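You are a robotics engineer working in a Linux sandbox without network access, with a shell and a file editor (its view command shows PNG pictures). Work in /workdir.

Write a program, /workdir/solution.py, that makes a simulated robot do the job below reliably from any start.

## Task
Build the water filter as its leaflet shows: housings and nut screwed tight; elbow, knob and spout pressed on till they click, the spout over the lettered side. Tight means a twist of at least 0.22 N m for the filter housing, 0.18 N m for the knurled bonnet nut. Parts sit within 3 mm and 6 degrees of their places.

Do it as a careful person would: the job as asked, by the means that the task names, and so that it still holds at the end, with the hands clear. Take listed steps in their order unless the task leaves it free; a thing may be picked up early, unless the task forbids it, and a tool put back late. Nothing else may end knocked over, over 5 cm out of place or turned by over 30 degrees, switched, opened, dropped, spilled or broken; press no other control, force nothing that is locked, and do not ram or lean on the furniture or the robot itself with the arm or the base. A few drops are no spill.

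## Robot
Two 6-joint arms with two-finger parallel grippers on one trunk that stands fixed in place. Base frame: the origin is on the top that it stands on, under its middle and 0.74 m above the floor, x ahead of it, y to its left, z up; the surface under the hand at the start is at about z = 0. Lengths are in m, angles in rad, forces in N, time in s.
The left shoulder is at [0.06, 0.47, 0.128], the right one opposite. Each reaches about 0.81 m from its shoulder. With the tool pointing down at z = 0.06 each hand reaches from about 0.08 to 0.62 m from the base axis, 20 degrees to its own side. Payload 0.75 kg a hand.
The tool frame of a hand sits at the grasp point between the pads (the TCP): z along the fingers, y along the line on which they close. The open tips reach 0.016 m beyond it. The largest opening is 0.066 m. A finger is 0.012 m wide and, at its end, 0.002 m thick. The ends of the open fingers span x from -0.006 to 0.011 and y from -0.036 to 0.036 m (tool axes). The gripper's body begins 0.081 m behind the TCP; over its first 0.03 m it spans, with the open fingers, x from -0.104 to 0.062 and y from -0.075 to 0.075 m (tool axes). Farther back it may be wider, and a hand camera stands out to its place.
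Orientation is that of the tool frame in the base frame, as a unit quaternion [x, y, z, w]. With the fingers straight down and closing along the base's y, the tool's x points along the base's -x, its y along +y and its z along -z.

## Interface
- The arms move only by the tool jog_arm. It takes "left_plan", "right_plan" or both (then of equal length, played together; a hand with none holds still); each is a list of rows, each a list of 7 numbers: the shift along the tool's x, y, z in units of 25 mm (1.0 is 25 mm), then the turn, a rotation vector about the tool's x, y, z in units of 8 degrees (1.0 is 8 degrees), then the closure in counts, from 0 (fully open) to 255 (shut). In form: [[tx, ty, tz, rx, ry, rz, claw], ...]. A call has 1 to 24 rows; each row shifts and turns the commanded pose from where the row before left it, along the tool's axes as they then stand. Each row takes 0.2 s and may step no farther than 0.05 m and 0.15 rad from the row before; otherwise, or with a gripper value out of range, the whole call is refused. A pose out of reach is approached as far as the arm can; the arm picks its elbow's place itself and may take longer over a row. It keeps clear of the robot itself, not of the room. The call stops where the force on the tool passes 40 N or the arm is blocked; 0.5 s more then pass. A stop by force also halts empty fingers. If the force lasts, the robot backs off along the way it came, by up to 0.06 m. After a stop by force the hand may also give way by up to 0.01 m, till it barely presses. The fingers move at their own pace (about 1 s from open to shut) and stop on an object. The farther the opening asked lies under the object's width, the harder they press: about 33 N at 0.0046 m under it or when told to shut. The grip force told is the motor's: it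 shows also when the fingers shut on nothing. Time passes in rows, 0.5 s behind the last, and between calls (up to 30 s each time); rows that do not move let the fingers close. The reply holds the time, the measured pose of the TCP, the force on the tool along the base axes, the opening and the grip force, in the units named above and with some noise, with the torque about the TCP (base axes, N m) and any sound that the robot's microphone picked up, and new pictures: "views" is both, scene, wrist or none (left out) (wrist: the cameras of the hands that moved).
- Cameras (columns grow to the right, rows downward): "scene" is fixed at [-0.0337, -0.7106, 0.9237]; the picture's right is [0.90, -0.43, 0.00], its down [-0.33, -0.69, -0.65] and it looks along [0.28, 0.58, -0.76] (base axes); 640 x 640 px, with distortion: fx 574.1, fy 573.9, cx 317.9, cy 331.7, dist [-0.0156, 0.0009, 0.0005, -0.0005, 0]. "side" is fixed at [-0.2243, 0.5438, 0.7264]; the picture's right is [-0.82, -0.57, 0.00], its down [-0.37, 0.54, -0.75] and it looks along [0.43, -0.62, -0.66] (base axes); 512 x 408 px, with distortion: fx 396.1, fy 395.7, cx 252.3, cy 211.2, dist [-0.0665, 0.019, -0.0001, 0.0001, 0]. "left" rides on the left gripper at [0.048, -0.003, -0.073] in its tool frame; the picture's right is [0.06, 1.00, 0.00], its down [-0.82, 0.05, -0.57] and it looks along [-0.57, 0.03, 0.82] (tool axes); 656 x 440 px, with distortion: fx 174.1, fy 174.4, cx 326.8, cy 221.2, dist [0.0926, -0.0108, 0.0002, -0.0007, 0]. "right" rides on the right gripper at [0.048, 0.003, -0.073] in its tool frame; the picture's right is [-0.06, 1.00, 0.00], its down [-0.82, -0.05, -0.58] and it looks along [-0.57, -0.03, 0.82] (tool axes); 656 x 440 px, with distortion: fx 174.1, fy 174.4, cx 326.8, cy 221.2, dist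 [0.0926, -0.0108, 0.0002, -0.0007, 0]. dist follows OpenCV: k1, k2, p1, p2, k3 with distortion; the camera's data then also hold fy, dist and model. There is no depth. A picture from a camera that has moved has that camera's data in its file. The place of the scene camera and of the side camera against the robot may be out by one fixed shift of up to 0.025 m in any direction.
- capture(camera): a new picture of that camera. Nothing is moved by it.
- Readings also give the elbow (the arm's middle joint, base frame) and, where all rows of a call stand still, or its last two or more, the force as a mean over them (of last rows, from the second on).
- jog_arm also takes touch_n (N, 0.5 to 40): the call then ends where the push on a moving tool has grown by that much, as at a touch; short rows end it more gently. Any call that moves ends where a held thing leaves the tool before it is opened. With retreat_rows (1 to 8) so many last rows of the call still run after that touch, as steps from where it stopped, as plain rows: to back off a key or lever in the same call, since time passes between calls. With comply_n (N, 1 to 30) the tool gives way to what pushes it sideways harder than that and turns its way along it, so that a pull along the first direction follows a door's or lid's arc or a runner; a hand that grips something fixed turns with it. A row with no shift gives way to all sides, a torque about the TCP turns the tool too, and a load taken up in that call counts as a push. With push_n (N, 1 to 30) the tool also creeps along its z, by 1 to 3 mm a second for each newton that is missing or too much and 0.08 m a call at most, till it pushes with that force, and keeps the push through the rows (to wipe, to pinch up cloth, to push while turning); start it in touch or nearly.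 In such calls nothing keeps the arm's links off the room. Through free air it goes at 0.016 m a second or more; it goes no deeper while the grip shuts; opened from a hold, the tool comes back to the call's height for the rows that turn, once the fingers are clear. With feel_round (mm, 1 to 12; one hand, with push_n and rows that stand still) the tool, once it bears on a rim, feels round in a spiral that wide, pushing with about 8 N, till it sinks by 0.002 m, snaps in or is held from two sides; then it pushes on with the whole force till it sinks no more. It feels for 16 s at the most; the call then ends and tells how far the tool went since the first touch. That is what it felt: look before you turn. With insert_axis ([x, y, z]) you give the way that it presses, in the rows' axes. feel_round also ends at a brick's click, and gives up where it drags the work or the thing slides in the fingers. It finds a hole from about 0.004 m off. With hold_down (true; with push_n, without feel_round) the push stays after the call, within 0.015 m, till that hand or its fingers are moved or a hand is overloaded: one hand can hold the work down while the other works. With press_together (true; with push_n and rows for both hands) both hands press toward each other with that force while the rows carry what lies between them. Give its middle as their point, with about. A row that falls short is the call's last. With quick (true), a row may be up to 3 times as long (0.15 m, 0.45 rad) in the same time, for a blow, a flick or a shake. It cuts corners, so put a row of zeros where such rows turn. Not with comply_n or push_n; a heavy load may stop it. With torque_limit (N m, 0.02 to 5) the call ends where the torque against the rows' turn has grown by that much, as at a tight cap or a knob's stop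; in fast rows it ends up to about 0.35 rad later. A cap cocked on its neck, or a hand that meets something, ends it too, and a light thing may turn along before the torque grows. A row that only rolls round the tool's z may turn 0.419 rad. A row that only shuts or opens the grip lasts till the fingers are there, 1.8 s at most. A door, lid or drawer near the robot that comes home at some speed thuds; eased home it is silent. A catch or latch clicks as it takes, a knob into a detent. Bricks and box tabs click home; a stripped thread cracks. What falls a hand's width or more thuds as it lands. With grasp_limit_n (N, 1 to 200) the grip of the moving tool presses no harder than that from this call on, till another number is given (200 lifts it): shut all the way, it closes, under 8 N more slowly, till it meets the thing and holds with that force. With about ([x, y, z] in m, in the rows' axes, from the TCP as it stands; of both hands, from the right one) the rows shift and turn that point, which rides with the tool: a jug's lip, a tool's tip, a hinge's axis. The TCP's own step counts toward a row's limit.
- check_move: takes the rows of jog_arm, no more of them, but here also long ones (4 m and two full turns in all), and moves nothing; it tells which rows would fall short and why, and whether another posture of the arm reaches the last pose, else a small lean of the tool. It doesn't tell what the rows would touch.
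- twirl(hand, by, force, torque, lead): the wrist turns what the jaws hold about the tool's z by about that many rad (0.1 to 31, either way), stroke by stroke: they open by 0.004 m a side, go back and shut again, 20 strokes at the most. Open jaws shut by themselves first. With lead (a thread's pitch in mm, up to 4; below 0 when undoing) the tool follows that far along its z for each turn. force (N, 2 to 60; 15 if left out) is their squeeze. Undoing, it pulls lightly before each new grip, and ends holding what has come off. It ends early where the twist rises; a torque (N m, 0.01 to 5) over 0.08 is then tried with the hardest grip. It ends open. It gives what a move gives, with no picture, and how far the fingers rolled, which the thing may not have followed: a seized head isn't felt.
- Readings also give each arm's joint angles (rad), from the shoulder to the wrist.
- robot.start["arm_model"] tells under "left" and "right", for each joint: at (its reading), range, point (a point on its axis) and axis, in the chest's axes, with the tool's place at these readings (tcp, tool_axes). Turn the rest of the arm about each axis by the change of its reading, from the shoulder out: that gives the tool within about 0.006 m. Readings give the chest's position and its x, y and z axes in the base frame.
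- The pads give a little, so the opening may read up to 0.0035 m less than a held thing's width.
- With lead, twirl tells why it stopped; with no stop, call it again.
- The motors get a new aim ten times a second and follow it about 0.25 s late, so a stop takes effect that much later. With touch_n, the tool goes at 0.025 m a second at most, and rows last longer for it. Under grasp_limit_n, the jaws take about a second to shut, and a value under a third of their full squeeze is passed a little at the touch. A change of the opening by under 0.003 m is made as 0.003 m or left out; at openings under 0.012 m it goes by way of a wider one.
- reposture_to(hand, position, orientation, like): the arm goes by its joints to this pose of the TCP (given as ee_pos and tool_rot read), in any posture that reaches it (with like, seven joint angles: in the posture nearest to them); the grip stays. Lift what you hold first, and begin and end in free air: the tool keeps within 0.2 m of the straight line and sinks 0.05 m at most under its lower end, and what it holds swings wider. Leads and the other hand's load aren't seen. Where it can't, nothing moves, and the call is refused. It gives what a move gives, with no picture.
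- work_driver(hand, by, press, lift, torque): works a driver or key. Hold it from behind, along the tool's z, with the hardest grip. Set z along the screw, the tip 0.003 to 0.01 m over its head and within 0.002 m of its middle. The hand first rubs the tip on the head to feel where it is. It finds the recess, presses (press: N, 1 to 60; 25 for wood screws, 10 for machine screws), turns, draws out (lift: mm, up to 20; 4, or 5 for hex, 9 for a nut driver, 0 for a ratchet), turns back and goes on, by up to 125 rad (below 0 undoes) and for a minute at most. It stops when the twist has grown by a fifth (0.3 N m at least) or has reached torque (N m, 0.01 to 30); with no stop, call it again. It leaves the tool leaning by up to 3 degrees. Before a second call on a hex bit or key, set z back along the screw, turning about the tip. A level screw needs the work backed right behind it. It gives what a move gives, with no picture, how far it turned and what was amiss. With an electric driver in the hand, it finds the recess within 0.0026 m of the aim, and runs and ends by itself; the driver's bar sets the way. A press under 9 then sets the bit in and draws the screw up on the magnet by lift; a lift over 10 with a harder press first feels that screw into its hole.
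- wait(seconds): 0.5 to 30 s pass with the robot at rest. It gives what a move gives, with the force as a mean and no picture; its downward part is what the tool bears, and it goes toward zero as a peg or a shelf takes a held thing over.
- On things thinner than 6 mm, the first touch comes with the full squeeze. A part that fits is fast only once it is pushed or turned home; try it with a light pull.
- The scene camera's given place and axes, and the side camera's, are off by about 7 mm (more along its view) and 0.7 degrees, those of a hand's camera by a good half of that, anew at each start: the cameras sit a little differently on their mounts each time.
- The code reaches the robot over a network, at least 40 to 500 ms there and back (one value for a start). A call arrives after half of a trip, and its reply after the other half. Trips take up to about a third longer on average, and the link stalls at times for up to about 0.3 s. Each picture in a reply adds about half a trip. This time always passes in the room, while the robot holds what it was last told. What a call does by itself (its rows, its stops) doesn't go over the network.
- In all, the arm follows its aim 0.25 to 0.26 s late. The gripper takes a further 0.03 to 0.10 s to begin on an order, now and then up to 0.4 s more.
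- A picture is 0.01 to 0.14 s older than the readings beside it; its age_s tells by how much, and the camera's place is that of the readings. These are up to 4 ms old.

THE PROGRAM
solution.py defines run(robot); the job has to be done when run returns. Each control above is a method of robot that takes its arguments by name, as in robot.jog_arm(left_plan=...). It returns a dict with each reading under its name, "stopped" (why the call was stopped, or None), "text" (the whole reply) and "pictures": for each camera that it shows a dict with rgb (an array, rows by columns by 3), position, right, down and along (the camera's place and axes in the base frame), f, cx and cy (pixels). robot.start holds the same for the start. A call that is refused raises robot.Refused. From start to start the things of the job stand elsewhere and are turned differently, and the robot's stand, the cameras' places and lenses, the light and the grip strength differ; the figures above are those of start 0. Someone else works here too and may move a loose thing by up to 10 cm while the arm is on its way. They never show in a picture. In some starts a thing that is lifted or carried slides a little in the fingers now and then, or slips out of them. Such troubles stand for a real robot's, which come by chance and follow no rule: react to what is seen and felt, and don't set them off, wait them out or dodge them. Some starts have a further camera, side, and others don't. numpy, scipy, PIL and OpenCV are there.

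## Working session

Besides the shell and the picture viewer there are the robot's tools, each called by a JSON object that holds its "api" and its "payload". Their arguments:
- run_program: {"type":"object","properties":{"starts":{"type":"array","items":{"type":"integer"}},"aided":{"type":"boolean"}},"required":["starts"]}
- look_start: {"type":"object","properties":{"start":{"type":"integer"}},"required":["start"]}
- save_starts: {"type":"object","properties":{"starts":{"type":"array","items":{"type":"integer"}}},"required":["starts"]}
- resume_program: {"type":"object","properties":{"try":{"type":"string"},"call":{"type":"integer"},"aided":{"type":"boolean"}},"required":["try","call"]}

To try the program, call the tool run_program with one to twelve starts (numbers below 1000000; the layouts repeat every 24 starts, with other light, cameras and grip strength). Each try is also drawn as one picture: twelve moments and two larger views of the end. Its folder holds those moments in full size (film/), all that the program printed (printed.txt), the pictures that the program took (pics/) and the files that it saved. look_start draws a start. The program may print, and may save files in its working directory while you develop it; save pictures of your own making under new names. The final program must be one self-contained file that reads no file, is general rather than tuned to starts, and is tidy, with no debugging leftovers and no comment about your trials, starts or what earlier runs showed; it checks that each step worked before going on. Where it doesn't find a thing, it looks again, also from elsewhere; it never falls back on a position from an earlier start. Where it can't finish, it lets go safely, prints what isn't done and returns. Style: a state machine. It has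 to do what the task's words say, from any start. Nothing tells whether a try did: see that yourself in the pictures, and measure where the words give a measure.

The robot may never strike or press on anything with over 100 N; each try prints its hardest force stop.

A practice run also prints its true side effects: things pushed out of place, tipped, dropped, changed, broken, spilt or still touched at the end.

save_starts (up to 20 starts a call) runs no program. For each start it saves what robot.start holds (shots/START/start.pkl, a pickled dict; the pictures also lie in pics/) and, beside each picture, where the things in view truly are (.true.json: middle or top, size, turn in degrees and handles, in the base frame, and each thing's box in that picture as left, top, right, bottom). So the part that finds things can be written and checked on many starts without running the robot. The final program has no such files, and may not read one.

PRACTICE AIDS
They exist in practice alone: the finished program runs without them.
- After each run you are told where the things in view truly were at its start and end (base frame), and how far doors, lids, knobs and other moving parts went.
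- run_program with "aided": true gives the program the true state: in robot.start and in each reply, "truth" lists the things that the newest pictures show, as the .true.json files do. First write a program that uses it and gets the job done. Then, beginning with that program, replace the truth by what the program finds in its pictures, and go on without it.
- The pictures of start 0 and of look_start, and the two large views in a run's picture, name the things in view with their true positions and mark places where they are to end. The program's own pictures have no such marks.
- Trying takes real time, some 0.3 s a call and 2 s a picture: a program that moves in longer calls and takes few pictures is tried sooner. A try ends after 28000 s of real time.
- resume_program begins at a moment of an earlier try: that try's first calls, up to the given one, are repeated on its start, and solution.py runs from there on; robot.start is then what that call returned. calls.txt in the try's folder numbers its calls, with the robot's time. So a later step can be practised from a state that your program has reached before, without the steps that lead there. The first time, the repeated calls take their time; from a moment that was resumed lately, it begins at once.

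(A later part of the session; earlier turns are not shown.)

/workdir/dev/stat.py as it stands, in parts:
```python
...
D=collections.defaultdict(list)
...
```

View /workdir/view/a.png

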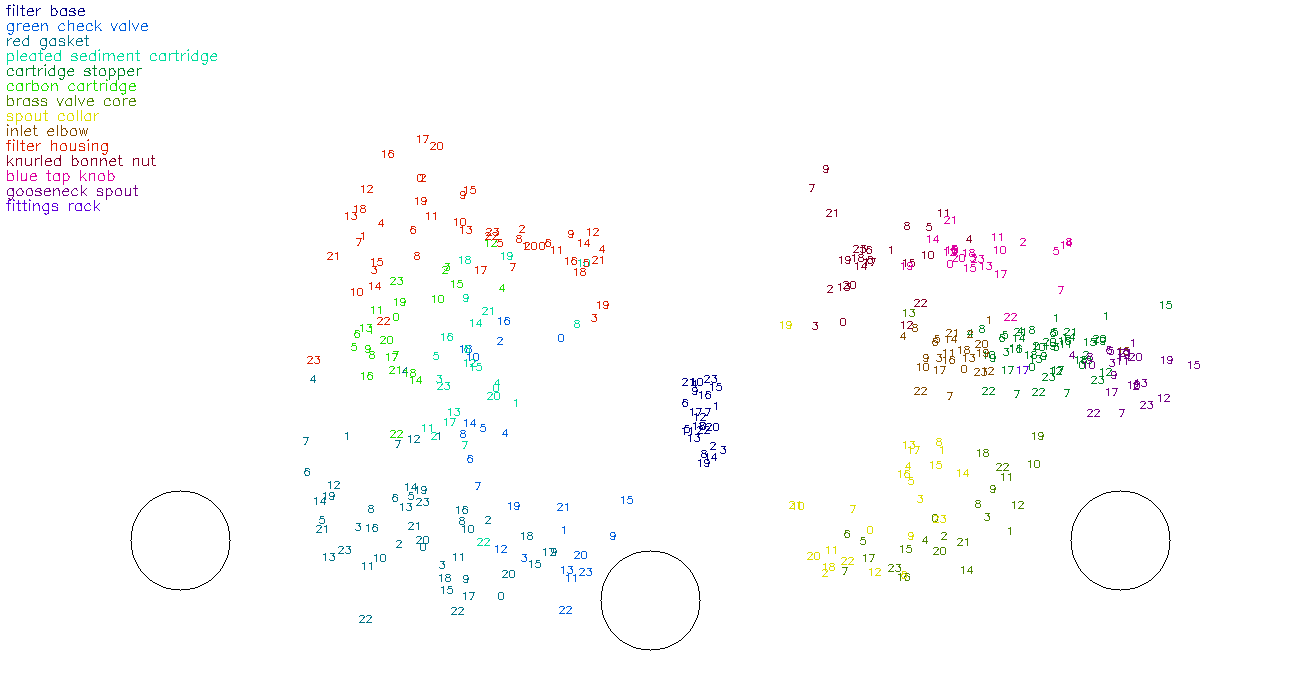

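```bash
cd /workdir; cat >> dev/stat.py <<'E'
print()
for n in ['inlet elbow','gooseneck spout','cartridge stopper']:
    for s,t in D[n]: print(n,s,t['centre'],t['yaw'],t['tilt'],t['foot_top_z'])
E
python3 dev/stat.py | tail -97
```

```text
inlet elbow 0 [0.228, -0.31, 0.029] -88.0 0 [0.011, 0.046]
inlet elbow 1 [0.277, -0.335, 0.029] -95.0 0 [0.011, 0.046]
inlet elbow 2 [0.263, -0.316, 0.029] -100.0 0 [0.011, 0.046]
inlet elbow 3 [0.239, -0.285, 0.029] -85.0 0 [0.011, 0.046]
inlet elbow 4 [0.261, -0.249, 0.029] -88.0 0 [0.011, 0.046]
inlet elbow 5 [0.258, -0.283, 0.029] -87.0 0 [0.011, 0.046]
inlet elbow 6 [0.255, -0.281, 0.029] -87.0 0 [0.011, 0.046]
inlet elbow 7 [0.201, -0.296, 0.029] -89.0 0 [0.011, 0.046]
inlet elbow 8 [0.269, -0.261, 0.029] -91.0 0 [0.011, 0.046]
inlet elbow 9 [0.239, -0.272, 0.029] -91.0 0 [0.011, 0.046]
inlet elbow 10 [0.23, -0.265, 0.029] -81.0 0 [0.011, 0.046]
inlet elbow 11 [0.244, -0.291, 0.029] -86.0 0 [0.011, 0.046]
inlet elbow 12 [0.226, -0.33, 0.029] -90.0 0 [0.011, 0.046]
inlet elbow 13 [0.239, -0.311, 0.029] -91.0 0 [0.011, 0.046]
inlet elbow 14 [0.258, -0.293, 0.029] -89.0 0 [0.011, 0.046]
inlet elbow 15 [0.246, -0.466, 0.03] 106.0 90 [0.02, 0.041]
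inlet elbow 16 [0.237, -0.291, 0.029] -80.0 0 [0.011, 0.046]
inlet elbow 17 [0.227, -0.282, 0.029] -90.0 0 [0.011, 0.046]
inlet elbow 18 [0.247, -0.306, 0.029] -95.0 0 [0.011, 0.046]
inlet elbow 19 [0.244, -0.325, 0.029] -84.0 0 [0.011, 0.046]
inlet elbow 20 [0.253, -0.324, 0.029] -97.0 0 [0.011, 0.046]
inlet elbow 21 [0.264, -0.295, 0.029] -89.0 0 [0.011, 0.046]
inlet elbow 22 [0.206, -0.263, 0.029] -90.0 0 [0.011, 0.046]
inlet elbow 23 [0.225, -0.323, 0.029] -89.0 0 [0.011, 0.046]
gooseneck spout 0 [0.212, -0.483, 0.072] -88.0 0 [0.008, 0.137]
gooseneck spout 1 [0.254, -0.479, 0.072] -101.0 26 [0.001, 0.143]
gooseneck spout 2 [0.211, -0.482, 0.072] -100.0 0 [0.008, 0.137]
gooseneck spout 3 [0.234, -0.458, 0.072] -85.0 0 [0.008, 0.137]
gooseneck spout 4 [0.242, -0.418, 0.072] -91.0 5 [0.004, 0.14]
gooseneck spout 5 [0.246, -0.457, 0.072] -87.0 0 [0.008, 0.137]
gooseneck spout 6 [0.247, -0.455, 0.072] -86.0 0 [0.008, 0.137]
gooseneck spout 7 [0.184, -0.468, 0.072] -89.0 0 [0.008, 0.137]
gooseneck spout 8 [0.24, -0.436, 0.072] -92.0 6 [0.004, 0.14]
gooseneck spout 9 [0.222, -0.46, 0.072] -52.0 4 [0.005, 0.138]
gooseneck spout 10 [0.232, -0.431, 0.071] -95.0 7 [0.003, 0.14]
gooseneck spout 11 [0.236, -0.465, 0.072] -86.0 0 [0.008, 0.137]
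gooseneck spout 12 [0.199, -0.506, 0.072] -91.0 6 [0.004, 0.14]
gooseneck spout 13 [0.214, -0.483, 0.072] -91.0 0 [0.008, 0.137]
gooseneck spout 14 [0.24, -0.466, 0.072] -89.0 0 [0.008, 0.137]
gooseneck spout 15 [0.232, -0.536, 0.021] -158.0 89 [-0.012, 0.053]
gooseneck spout 16 [0.245, -0.465, 0.072] -80.0 0 [0.008, 0.137]
gooseneck spout 17 [0.205, -0.454, 0.072] -92.0 0 [0.008, 0.137]
gooseneck spout 18 [0.212, -0.476, 0.072] -95.0 0 [0.008, 0.137]
gooseneck spout 19 [0.237, -0.509, 0.071] -68.0 7 [0.003, 0.14]
gooseneck spout 20 [0.24, -0.478, 0.072] -128.0 8 [0.003, 0.14]
gooseneck spout 21 [0.244, -0.468, 0.072] -89.0 0 [0.008, 0.137]
gooseneck spout 22 [0.184, -0.436, 0.072] -90.0 0 [0.008, 0.137]
gooseneck spout 23 [0.192, -0.489, 0.072] -106.0 0 [0.008, 0.137]
cartridge stopper 0 [0.23, -0.378, 0.024] -88.0 0 [0.013, 0.035]
cartridge stopper 0 [0.232, -0.428, 0.024] -88.0 0 [0.013, 0.035]
cartridge stopper 1 [0.279, -0.402, 0.024] -84.0 0 [0.013, 0.035]
cartridge stopper 1 [0.281, -0.452, 0.024] -84.0 0 [0.013, 0.035]
cartridge stopper 2 [0.251, -0.382, 0.024] -100.0 0 [0.013, 0.035]
cartridge stopper 2 [0.242, -0.432, 0.024] -100.0 0 [0.013, 0.035]
cartridge stopper 3 [0.245, -0.352, 0.024] -85.0 0 [0.013, 0.035]
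cartridge stopper 3 [0.25, -0.402, 0.024] -85.0 0 [0.013, 0.035]
cartridge stopper 4 [0.264, -0.316, 0.024] -88.0 0 [0.013, 0.035]
cartridge stopper 4 [0.266, -0.366, 0.024] -88.0 0 [0.013, 0.035]
cartridge stopper 5 [0.262, -0.351, 0.024] -87.0 0 [0.013, 0.035]
cartridge stopper 5 [0.265, -0.401, 0.024] -87.0 0 [0.013, 0.035]
cartridge stopper 6 [0.259, -0.348, 0.024] -78.0 0 [0.013, 0.035]
cartridge stopper 6 [0.264, -0.399, 0.024] -76.0 0 [0.013, 0.035]
cartridge stopper 7 [0.203, -0.363, 0.024] -89.0 0 [0.013, 0.035]
cartridge stopper 7 [0.204, -0.413, 0.024] -89.0 0 [0.013, 0.035]
cartridge stopper 8 [0.268, -0.328, 0.024] -91.0 0 [0.013, 0.035]
cartridge stopper 8 [0.267, -0.378, 0.024] -91.0 0 [0.013, 0.035]
cartridge stopper 9 [0.239, -0.339, 0.024] -94.0 0 [0.013, 0.035]
cartridge stopper 9 [0.241, -0.39, 0.024] -102.0 0 [0.013, 0.035]
cartridge stopper 10 [0.242, -0.331, 0.024] -81.0 0 [0.013, 0.035]
cartridge stopper 10 [0.25, -0.381, 0.024] -81.0 0 [0.013, 0.035]
cartridge stopper 11 [0.249, -0.358, 0.024] -86.0 0 [0.013, 0.035]
cartridge stopper 11 [0.253, -0.408, 0.024] -86.0 0 [0.013, 0.035]
cartridge stopper 12 [0.226, -0.398, 0.024] -90.0 0 [0.013, 0.035]
cartridge stopper 12 [0.225, -0.448, 0.024] -90.0 0 [0.013, 0.035]
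cartridge stopper 13 [0.238, -0.378, 0.024] -91.0 0 [0.013, 0.035]
cartridge stopper 13 [0.237, -0.428, 0.024] -91.0 0 [0.013, 0.035]
cartridge stopper 14 [0.259, -0.361, 0.024] -89.0 0 [0.013, 0.035]
cartridge stopper 14 [0.26, -0.411, 0.024] -89.0 0 [0.013, 0.035]
cartridge stopper 15 [0.255, -0.432, 0.024] -87.0 0 [0.013, 0.035]
cartridge stopper 15 [0.292, -0.508, 0.033] -146.0 48 [0.012, 0.054]
cartridge stopper 16 [0.248, -0.358, 0.024] -80.0 0 [0.013, 0.035]
cartridge stopper 16 [0.256, -0.407, 0.024] -80.0 0 [0.013, 0.035]
cartridge stopper 17 [0.227, -0.35, 0.024] -90.0 0 [0.013, 0.035]
cartridge stopper 17 [0.227, -0.4, 0.024] -90.0 0 [0.013, 0.035]
cartridge stopper 18 [0.242, -0.373, 0.024] -95.0 0 [0.013, 0.035]
cartridge stopper 18 [0.237, -0.423, 0.024] -95.0 0 [0.013, 0.035]
cartridge stopper 19 [0.251, -0.392, 0.024] -84.0 0 [0.013, 0.035]
cartridge stopper 19 [0.256, -0.442, 0.024] -84.0 0 [0.013, 0.035]
cartridge stopper 20 [0.255, -0.392, 0.024] -86.0 0 [0.013, 0.035]
cartridge stopper 20 [0.258, -0.442, 0.024] -87.0 0 [0.013, 0.035]
cartridge stopper 21 [0.265, -0.363, 0.024] -89.0 0 [0.013, 0.035]
cartridge stopper 21 [0.265, -0.413, 0.024] -89.0 0 [0.013, 0.035]
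cartridge stopper 22 [0.206, -0.331, 0.024] -90.0 0 [0.013, 0.035]
cartridge stopper 22 [0.205, -0.381, 0.024] -90.0 0 [0.013, 0.035]
cartridge stopper 23 [0.22, -0.391, 0.024] -80.0 0 [0.013, 0.035]
cartridge stopper 23 [0.217, -0.44, 0.024] -82.0 0 [0.013, 0.035]
```

View /workdir/view/m2.png

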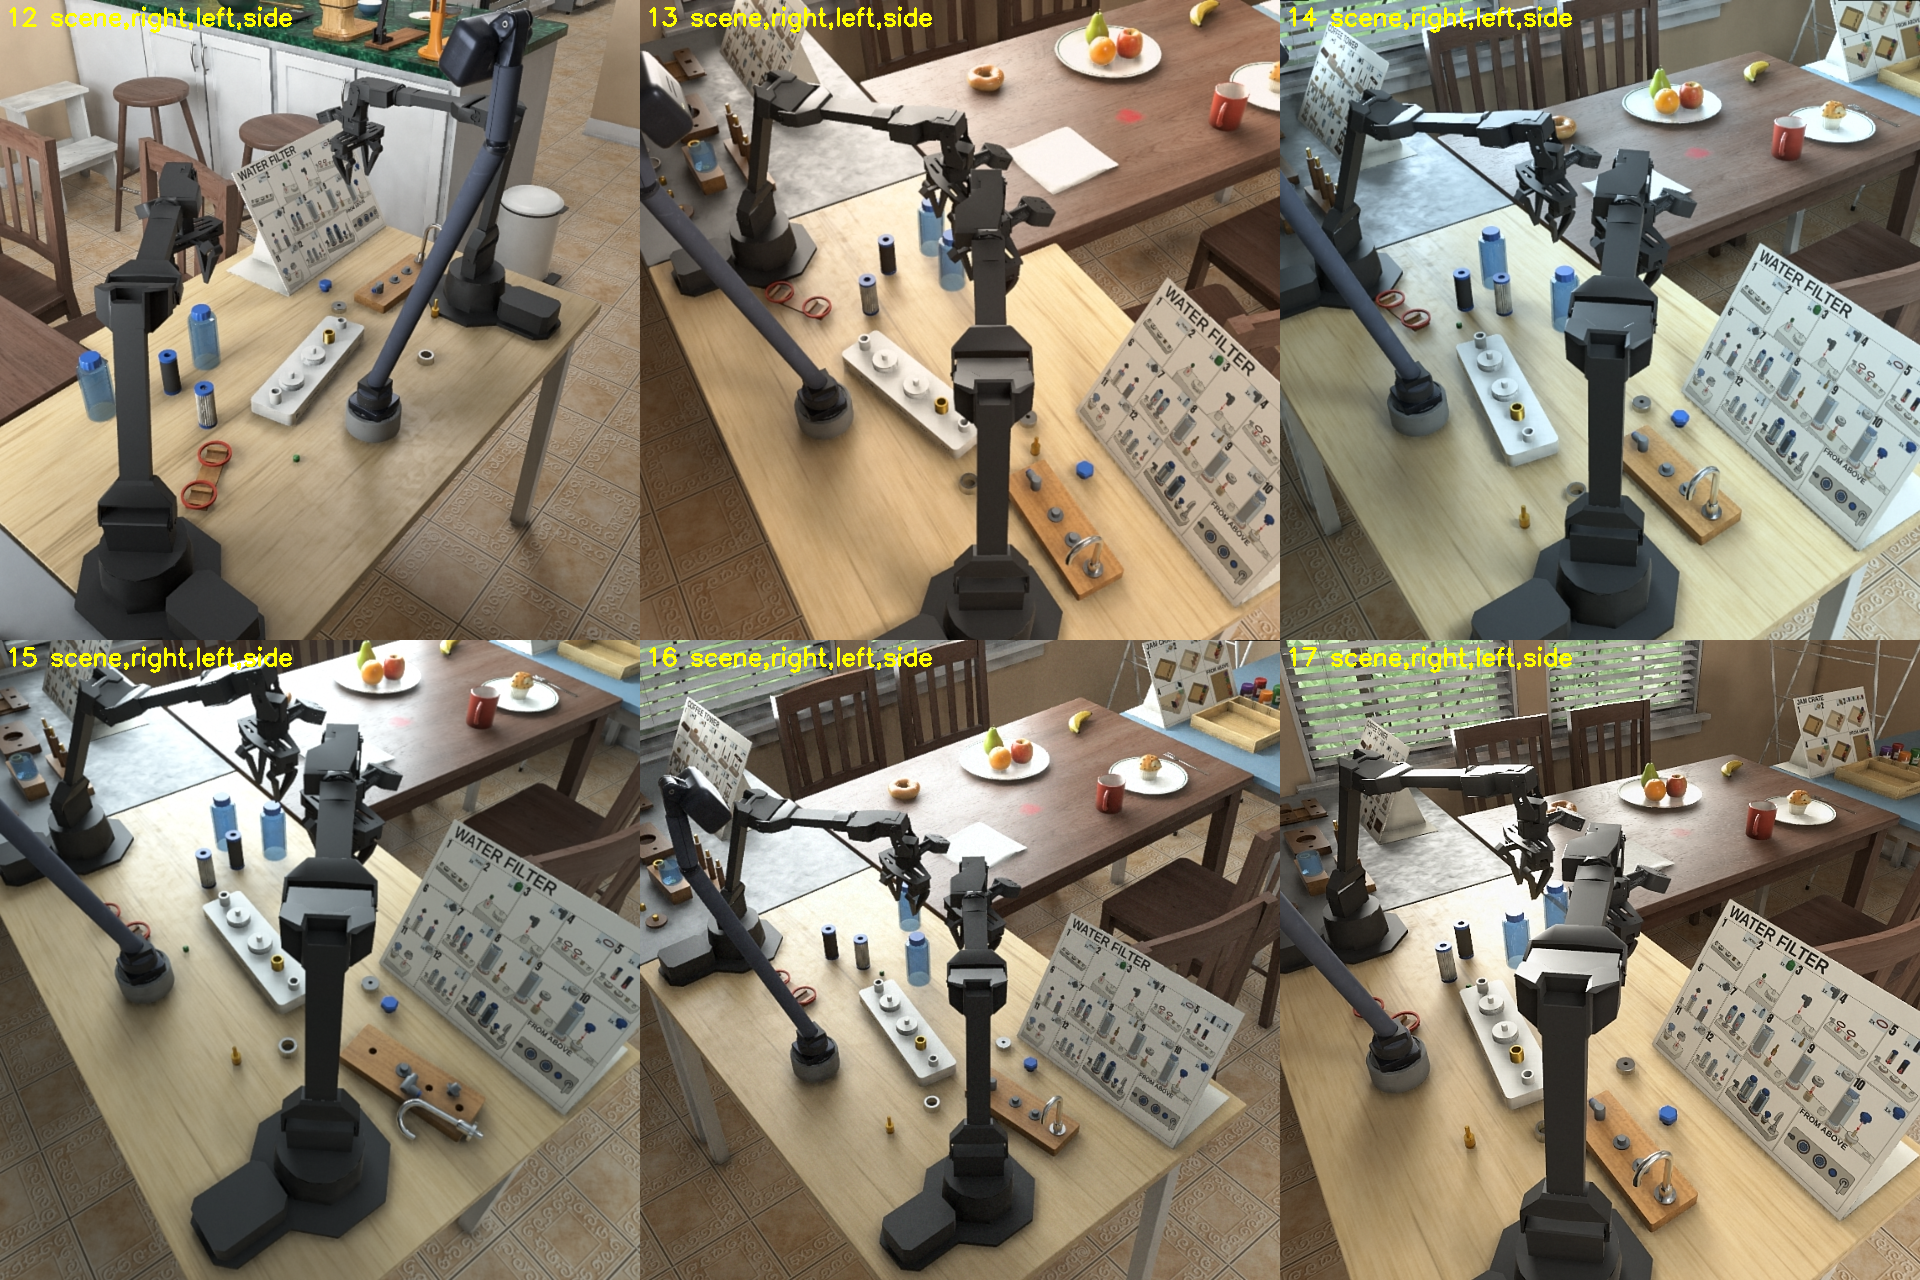

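{"api": "look_start", "payload": {"start": 1}}

```text
t: 0.0
left_ee_pos: [0.3345, 0.1107, 0.2213]
left_tool_rot: [0.003, 1.0, 0.007, -0.005]
left_wrist_force: [-0.4, 0.4, -0.7]
left_wrist_torque: [0.01, 0.04, -0.01]
left_finger_gap: 0.066
left_finger_force: 0.0
left_joint angles: [0.918, 0.344, 0.0, 1.126, 0.0, 1.689, 0.913]
left_elbow: [0.1551, 0.345, 0.3911]
right_ee_pos: [0.3956, -0.4707, 0.2169]
right_tool_rot: [0.001, 1.0, 0.001, -0.007]
right_wrist_force: [0.2, 0.8, 0.0]
right_wrist_torque: [0.0, -0.02, -0.02]
right_finger_gap: 0.066
right_finger_force: 0.1
right_joint angles: [-0.003, -0.07, 0.0, 1.689, 0.002, 1.536, -0.003]
right_elbow: [0.099, -0.4701, 0.4309]
chest position: [-0.0, 0.0002, 0.1282]
chest axes: [[1.0, 0.0, 0.0], [0.0, 1.0, 0.0], [0.0, 0.0, 1.0]]
pictures: runs/003_start1/pics/000_scene.png, runs/003_start1/pics/000_right.png, runs/003_start1/pics/000_left.png, runs/003_start1/pics/000_side.png
```

```bash
cd /workdir; python3 -c "
import cv2,numpy as np
a=cv2.imread('runs/003_start1/pics/000_scene.png');b=cv2.imread('runs/003_start1/pics/000_right.png');c=cv2.imread('runs/003_start1/pics/000_left.png');d=cv2.imread('runs/003_start1/pics/000_side.png')
o=np.zeros((1080,1312,3),np.uint8);o[:640,:640]=a;o[640:,:656]=b;o[640:,656:]=c;o[:408,656:656+512]=d
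cv2.imwrite('view/a.png',cv2.resize(o,None,fx=1.4,fy=1.4,interpolation=cv2.INTER_CUBIC))"; which gcc g++ clang; python3 -c "import torch" ; pip list 2>/dev/null; lscpu | head -40
```

```text
which: no gcc in (/usr/local/sbin:/usr/local/bin:/usr/sbin:/usr/bin:/sbin:/bin)
which: no g++ in (/usr/local/sbin:/usr/local/bin:/usr/sbin:/usr/bin:/sbin:/bin)
which: no clang in (/usr/local/sbin:/usr/local/bin:/usr/sbin:/usr/bin:/sbin:/bin)
Traceback (most recent call last):
  File "<string>", line 1, in <module>
    import torch
ModuleNotFoundError: No module named 'torch'
bash: lscpu: command not found
```

View /workdir/view/a.png

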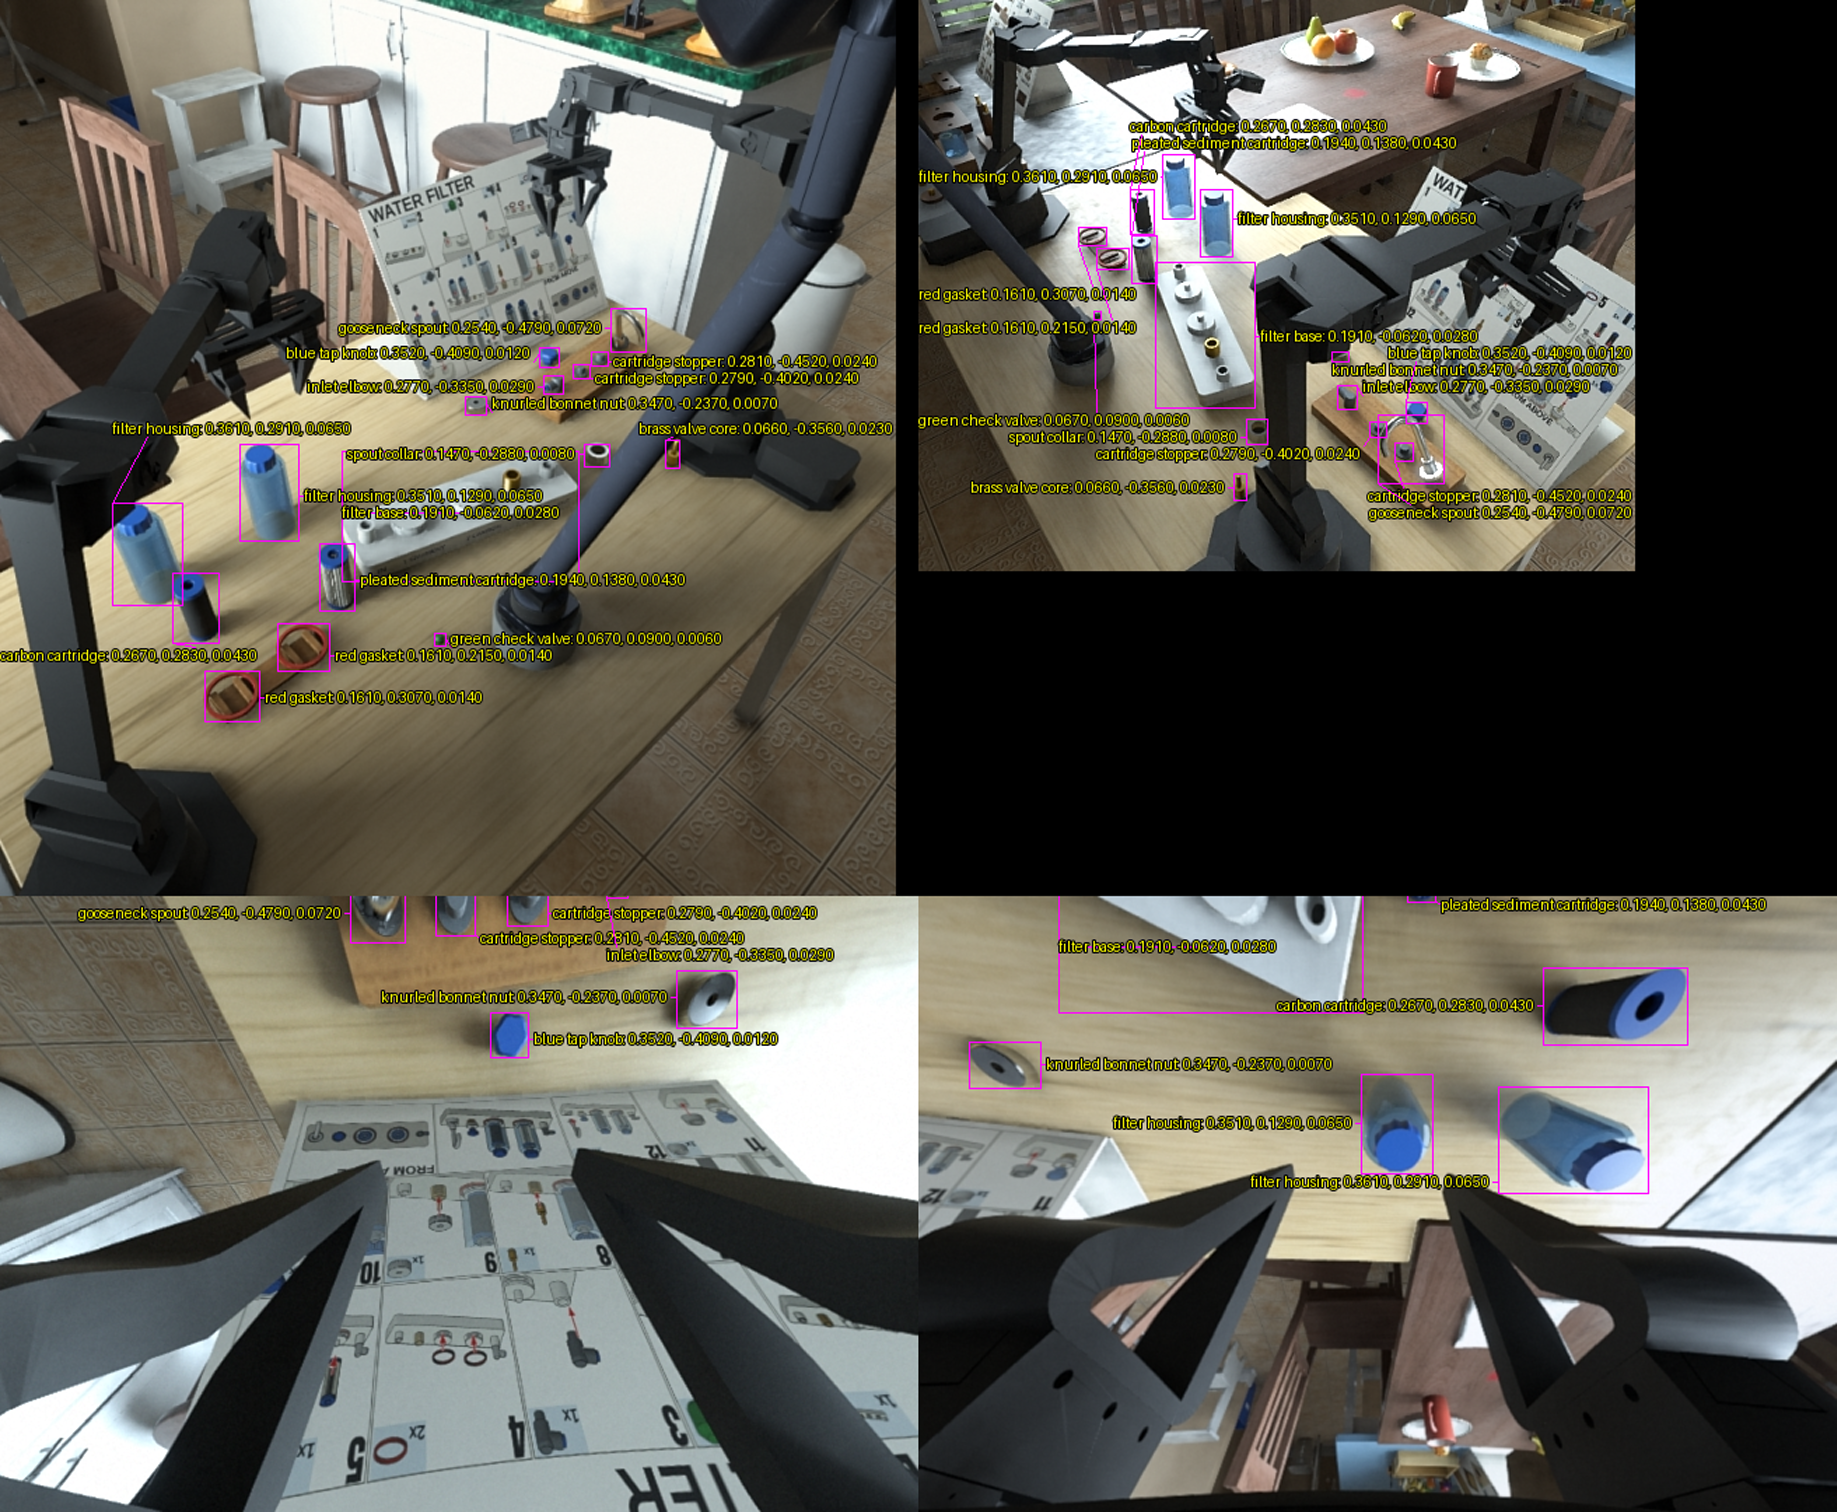

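```bash
cd /workdir; cat > dev/x0.py <<'E'
import numpy as np, pickle, time
from scipy.spatial.transform import Rotation as Rot
R0=np.diag([-1.,1,-1])
def rv(v): return Rot.from_rotvec(v).as_matrix()
def lg(R): return Rot.from_matrix(R).as_rotvec()
def ori(yaw,pitch=0,roll=0):
    return rv([0,0,np.radians(yaw)])@R0@rv([0,np.radians(pitch),0])@rv([np.radians(roll),0,0])
LOG=[]
def log(tag,r,**kw):
    d={k:v for k,v in r.items() if k not in('pictures','text')}
    d['pictures']={c:dict(p) for c,p in r.get('pictures',{}).items()}
    d['tag']=tag; d.update(kw); d['text']=r.get('text'); LOG.append(d)
def save():
    import cv2
    for d in LOG:
        for p in d['pictures'].values():
            if 'rgb' in p: p['png']=cv2.imencode('.png',p.pop('rgb'))[1]
    pickle.dump(LOG,open('log.pkl','wb'))
class Arm:
    def __init__(s,robot,n):
        s.robot=robot;s.n=n;s.read(robot.start);s.cp=s.p.copy();s.cR=s.R.copy();s.claw=0
    def read(s,r):
        s.r=r;s.p=np.array(r[s.n+'_ee_pos']);s.R=Rot.from_quat(r[s.n+'_tool_rot']).as_matrix()
    def go(s,p,R=None,views=None,step=.03,hold=0,tag='',**kw):
        R=s.cR if R is None else R; p=np.array(p,float)
        w=lg(s.cR.T@R); n=int(max(1,np.ceil(np.linalg.norm(p-s.cp)/step),np.ceil(np.linalg.norm(w)/.14)))
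        rows=[];Rc=s.cR
        for i in range(n):
            rows.append([*(Rc.T@(p-s.cp)/n/.025),*(w/n/np.radians(8)),s.claw]);Rc=Rc@rv(w/n)
        rows+=[[0]*6+[s.claw]]*hold
        rows=[[float(v) for v in r] for r in rows]
        s.cp=p;s.cR=R
        while rows:
            a=dict(kw);a[s.n+'_plan']=rows[:24];rows=rows[24:]
            if views and not rows:a['views']=views
            t=time.time();r=s.robot.jog_arm(**a);s.read(r);log(tag,r,arm=s.n,cp=s.cp,cR=s.cR)
            if r['stopped']:print('STOP',r['stopped']);break
        print(len(LOG)-1,s.n,tag,'t',r['t'],'cmd',np.round(p*1e3,1),'err',np.round((s.p-p)*1e3,1),np.round(np.degrees(lg(s.R@R.T)),2),'F',r[s.n+'_wrist_force'],r[s.n+'_wrist_torque'],'gap',r[s.n+'_finger_gap'],'%.1fs'%(time.time()-t))
        return r
E
cat dev/x0.py - > solution.py <<'E'
def run(robot):
    log('start',robot.start)
    L=Arm(robot,'left');R=Arm(robot,'right')
    try:
        L.go([.2,.3,.28],ori(0))
        for i in range(3): R.go(R.cp,tag='still')
        p=np.array([.2,-.15,.16])
        R.go(p,ori(0),tag='go')
        for i in range(2): R.go(R.cp,tag='still')
        for ax in range(3):
            for d in [1]*6+[-1]*12+[1]*6:
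                q=R.cp.copy();q[ax]+=d*.001;R.go(q,tag='step')
        for (x,y,z,yaw,pit,rol) in [(.2,-.15,.16,0,0,0),(.17,-.15,.12,45,0,0),(.17,-.18,.12,90,0,0),(.17,-.1,.12,150,0,0),(.17,-.1,.12,-60,0,0),(.17,.0,.13,90,0,0),(.17,.05,.12,0,0,0),
            (.15,-.25,.2,60,0,0),(.15,-.25,.2,60,25,0),(.2,-.25,.2,60,-20,0),(.2,-.25,.2,90,0,20),(.2,-.25,.2,90,0,-20),(.3,-.3,.2,120,0,0),(.27,-.4,.2,90,0,0),(.27,-.45,.22,100,0,0),(.3,-.4,.22,0,0,0),(.35,-.35,.2,0,-20,0),(.35,-.48,.2,0,-20,0),(.33,-.35,.12,0,-20,0),(.3,-.2,.2,0,20,0),(.3,-.1,.2,90,20,0)]:
            R.go([x,y,z],ori(yaw,pit,rol),views='wrist',hold=2,tag='pic')
        R.go([.25,-.35,.26],ori(0))
        for (x,y,z,yaw,pit,rol) in [(.2,.25,.22,-60,0,0),(.2,.1,.22,-90,0,0),(.15,.03,.12,0,0,0),(.15,.03,.12,-90,0,0),(.15,.0,.12,-160,0,0),(.15,.0,.12,-60,0,0),(.15,.0,.12,50,0,0),(.15,.2,.22,-60,0,0),(.15,.2,.22,-60,25,0),(.15,.2,.22,-60,-20,0),(.2,.2,.22,-90,0,20),(.2,.2,.22,-90,0,-20),(.35,.3,.22,-120,0,0),(.4,.15,.22,-140,0,0),(.2,.2,.22,0,20,0),(.08,.25,.2,-90,0,0),(.06,.25,.08,-90,0,0)]:
            L.go([x,y,z],ori(yaw,pit,rol),views='wrist',hold=2,tag='pic')
        for c in (64,128,192,255):
            L.claw=c;L.go(L.cp,views='wrist',tag='claw',hold=2)
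            R.claw=c;R.go(R.cp,views='wrist',tag='claw',hold=2)
        print(R.r['text'])
    finally: save()
E
```

```text
(no output)
```

{"api": "run_program", "payload": {"starts": [0], "aided": true}}

```text
start 0: the program ran to its end; ended at 158 s after 126 calls; force stops 1, the hardest at 61 N; side effects: filter base is still touched; picture: runs/004_start0/film.png
truly, at the start (base frame, m): filter base middle [0.171, -0.049, 0.028], turned -89.0 degrees; green check valve middle [0.259, 0.093, 0.006], turned -91.0 degrees; red gasket middle [0.05, 0.231, 0.014], turned -122.0 degrees; pleated sediment cartridge middle [0.209, 0.158, 0.043], turned -92.0 degrees; cartridge stopper middle [0.23, -0.378, 0.024], turned -88.0 degrees; red gasket middle [0.001, 0.153, 0.014], turned -122.0 degrees; carbon cartridge middle [0.28, 0.258, 0.043], turned -109.0 degrees; cartridge stopper middle [0.232, -0.428, 0.024], turned -88.0 degrees; brass valve core middle [0.079, -0.281, 0.023], turned -123.0 degrees; spout collar middle [0.067, -0.216, 0.008], turned -100.0 degrees; inlet elbow middle [0.228, -0.31, 0.029], turned -88.0 degrees; filter housing middle [0.351, 0.112, 0.065], turned -89.0 degrees; filter housing middle [0.419, 0.234, 0.065], turned -118.0 degrees; knurled bonnet nut middle [0.275, -0.189, 0.007], turned -106.0 degrees; blue tap knob middle [0.333, -0.296, 0.012], turned -80.0 degrees; gooseneck spout middle [0.212, -0.483, 0.072], turned -88.0 degrees
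truly, at the end (base frame, m): filter base middle [0.189, -0.068, 0.028], turned -90.0 degrees; green check valve middle [0.259, 0.093, 0.006], turned -91.0 degrees; red gasket middle [0.05, 0.231, 0.014], turned -122.0 degrees; pleated sediment cartridge middle [0.209, 0.158, 0.043], turned -92.0 degrees; cartridge stopper middle [0.23, -0.378, 0.024], turned -88.0 degrees; red gasket middle [0.001, 0.153, 0.014], turned -122.0 degrees; carbon cartridge middle [0.28, 0.258, 0.043], turned -109.0 degrees; cartridge stopper middle [0.232, -0.428, 0.024], turned -88.0 degrees; brass valve core middle [0.079, -0.281, 0.023], turned -123.0 degrees; spout collar middle [0.067, -0.216, 0.008], turned -100.0 degrees; inlet elbow middle [0.228, -0.31, 0.029], turned -88.0 degrees; filter housing middle [0.351, 0.112, 0.065], turned -89.0 degrees; filter housing middle [0.419, 0.234, 0.065], turned -118.0 degrees; knurled bonnet nut middle [0.275, -0.189, 0.007], turned -106.0 degrees; blue tap knob middle [0.333, -0.296, 0.012], turned -80.0 degrees; gooseneck spout middle [0.212, -0.483, 0.072], turned -88.0 degrees
9.2 -149.9  -35.8] [-37.99   7.21 -19.51] F [11.2, -12.5, 1.3] [0.12, 0.12, -0.17] gap 0.0658 4.1s
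117 left pic t 145.4 cmd [ 80. 250. 200.] err [  33.3 -133.6  -56.5] [-38.    6.8 -19.5] F [4.8, -10.1, 1.8] [0.28, 0.12, -0.25] gap 0.0658 3.4s
118 left pic t 147.5 cmd [ 60. 250.  80.] err [   8.3 -194.5  -28.5] [-38.18   6.64 -19.59] F [-0.9, 7.9, 3.2] [0.15, 0.15, -0.31] gap 0.0658 2.2s
119 left claw t 148.9 cmd [ 60. 250.  80.] err [   8.5 -195.7  -28. ] [-38.46   6.4  -19.77] F [0.6, 4.9, 3.3] [0.17, 0.2, -0.29] gap 0.0497 1.7s
120 right claw t 150.3 cmd [ 250. -350.  260.] err [ -80.8  290.9 -222.9] [  1.23 -22.93 113.17] F [0.2, -1.6, 0.2] [-0.28, 0.11, 0.11] gap 0.065 2.2s
121 left claw t 151.8 cmd [ 60. 250.  80.] err [   7.9 -196.6  -27.1] [-38.87   6.48 -19.85] F [0.3, 3.9, 3.2] [0.11, 0.11, -0.27] gap 0.0326 2.3s
122 right claw t 153.0 cmd [ 250. -350.  260.] err [ -80.8  290.9 -222.9] [  1.23 -22.93 113.17] F [0.2, -1.8, 0.0] [-0.26, 0.12, 0.15] gap 0.065 2.0s
123 left claw t 154.4 cmd [ 60. 250.  80.] err [   7.9 -196.6  -27.3] [-38.79   6.4  -19.85] F [-0.3, 6.2, 2.6] [0.08, 0.26, -0.09] gap 0.0168 2.2s
124 right claw t 155.6 cmd [ 250. -350.  260.] err [ -80.8  290.9 -222.9] [  1.23 -22.93 113.17] F [-0.5, -1.4, 0.1] [-0.22, 0.16, 0.08] gap 0.065 1.9s
125 left claw t 157.1 cmd [ 60. 250.  80.] err [   8.1 -197.   -27.3] [-38.8    6.23 -19.53] F [1.3, 4.0, 2.1] [0.14, 0.32, -0.15] gap 0.0 2.2s
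126 right claw t 158.3 cmd [ 250. -350.  260.] err [ -80.8  290.9 -222.9] [  1.23 -22.93 113.17] F [-0.7, -0.7, -0.5] [-0.26, 0.22, 0.13] gap 0.065 2.0s
t: 158.3
left_ee_pos: [0.0681, 0.053, 0.0527]
left_tool_rot: [0.773, 0.538, -0.271, 0.196]
left_wrist_force: [0.8, 2.5, 1.8]
left_mean force: [0.67, 3.47, 2.09]
left_wrist_torque: [0.09, 0.34, -0.19]
left_finger_gap: 0.0
left_finger_force: 25.9
left_joint angles: [1.405, 0.105, 0.0, 2.253, 1.094, 0.349, -1.491]
left_elbow: [0.0751, 0.3812, 0.4201]
right_ee_pos: [0.1692, -0.0591, 0.0371]
right_tool_rot: [0.829, -0.534, -0.009, -0.168]
right_wrist_force: [-0.7, -0.7, -0.5]
right_mean force: [0.13, -1.7, 0.22]
right_wrist_torque: [-0.26, 0.22, 0.13]
right_finger_gap: 0.065
right_finger_force: 33.0
right_joint angles: [1.358, 0.218, 0.0, 2.005, -0.178, 0.602, -0.51]
right_elbow: [0.0862, -0.3489, 0.4081]
right joints allow a turn about the tool's z of: [3.491, -2.443]
chest position: [0.0002, 0.0001, 0.1279]
chest axes: [[1.0, 0.0, 0.0], [0.0, 1.0, 0.0], [0.0, 0.0, 1.0]]
stops so far: 3, the hardest at 61 N
```

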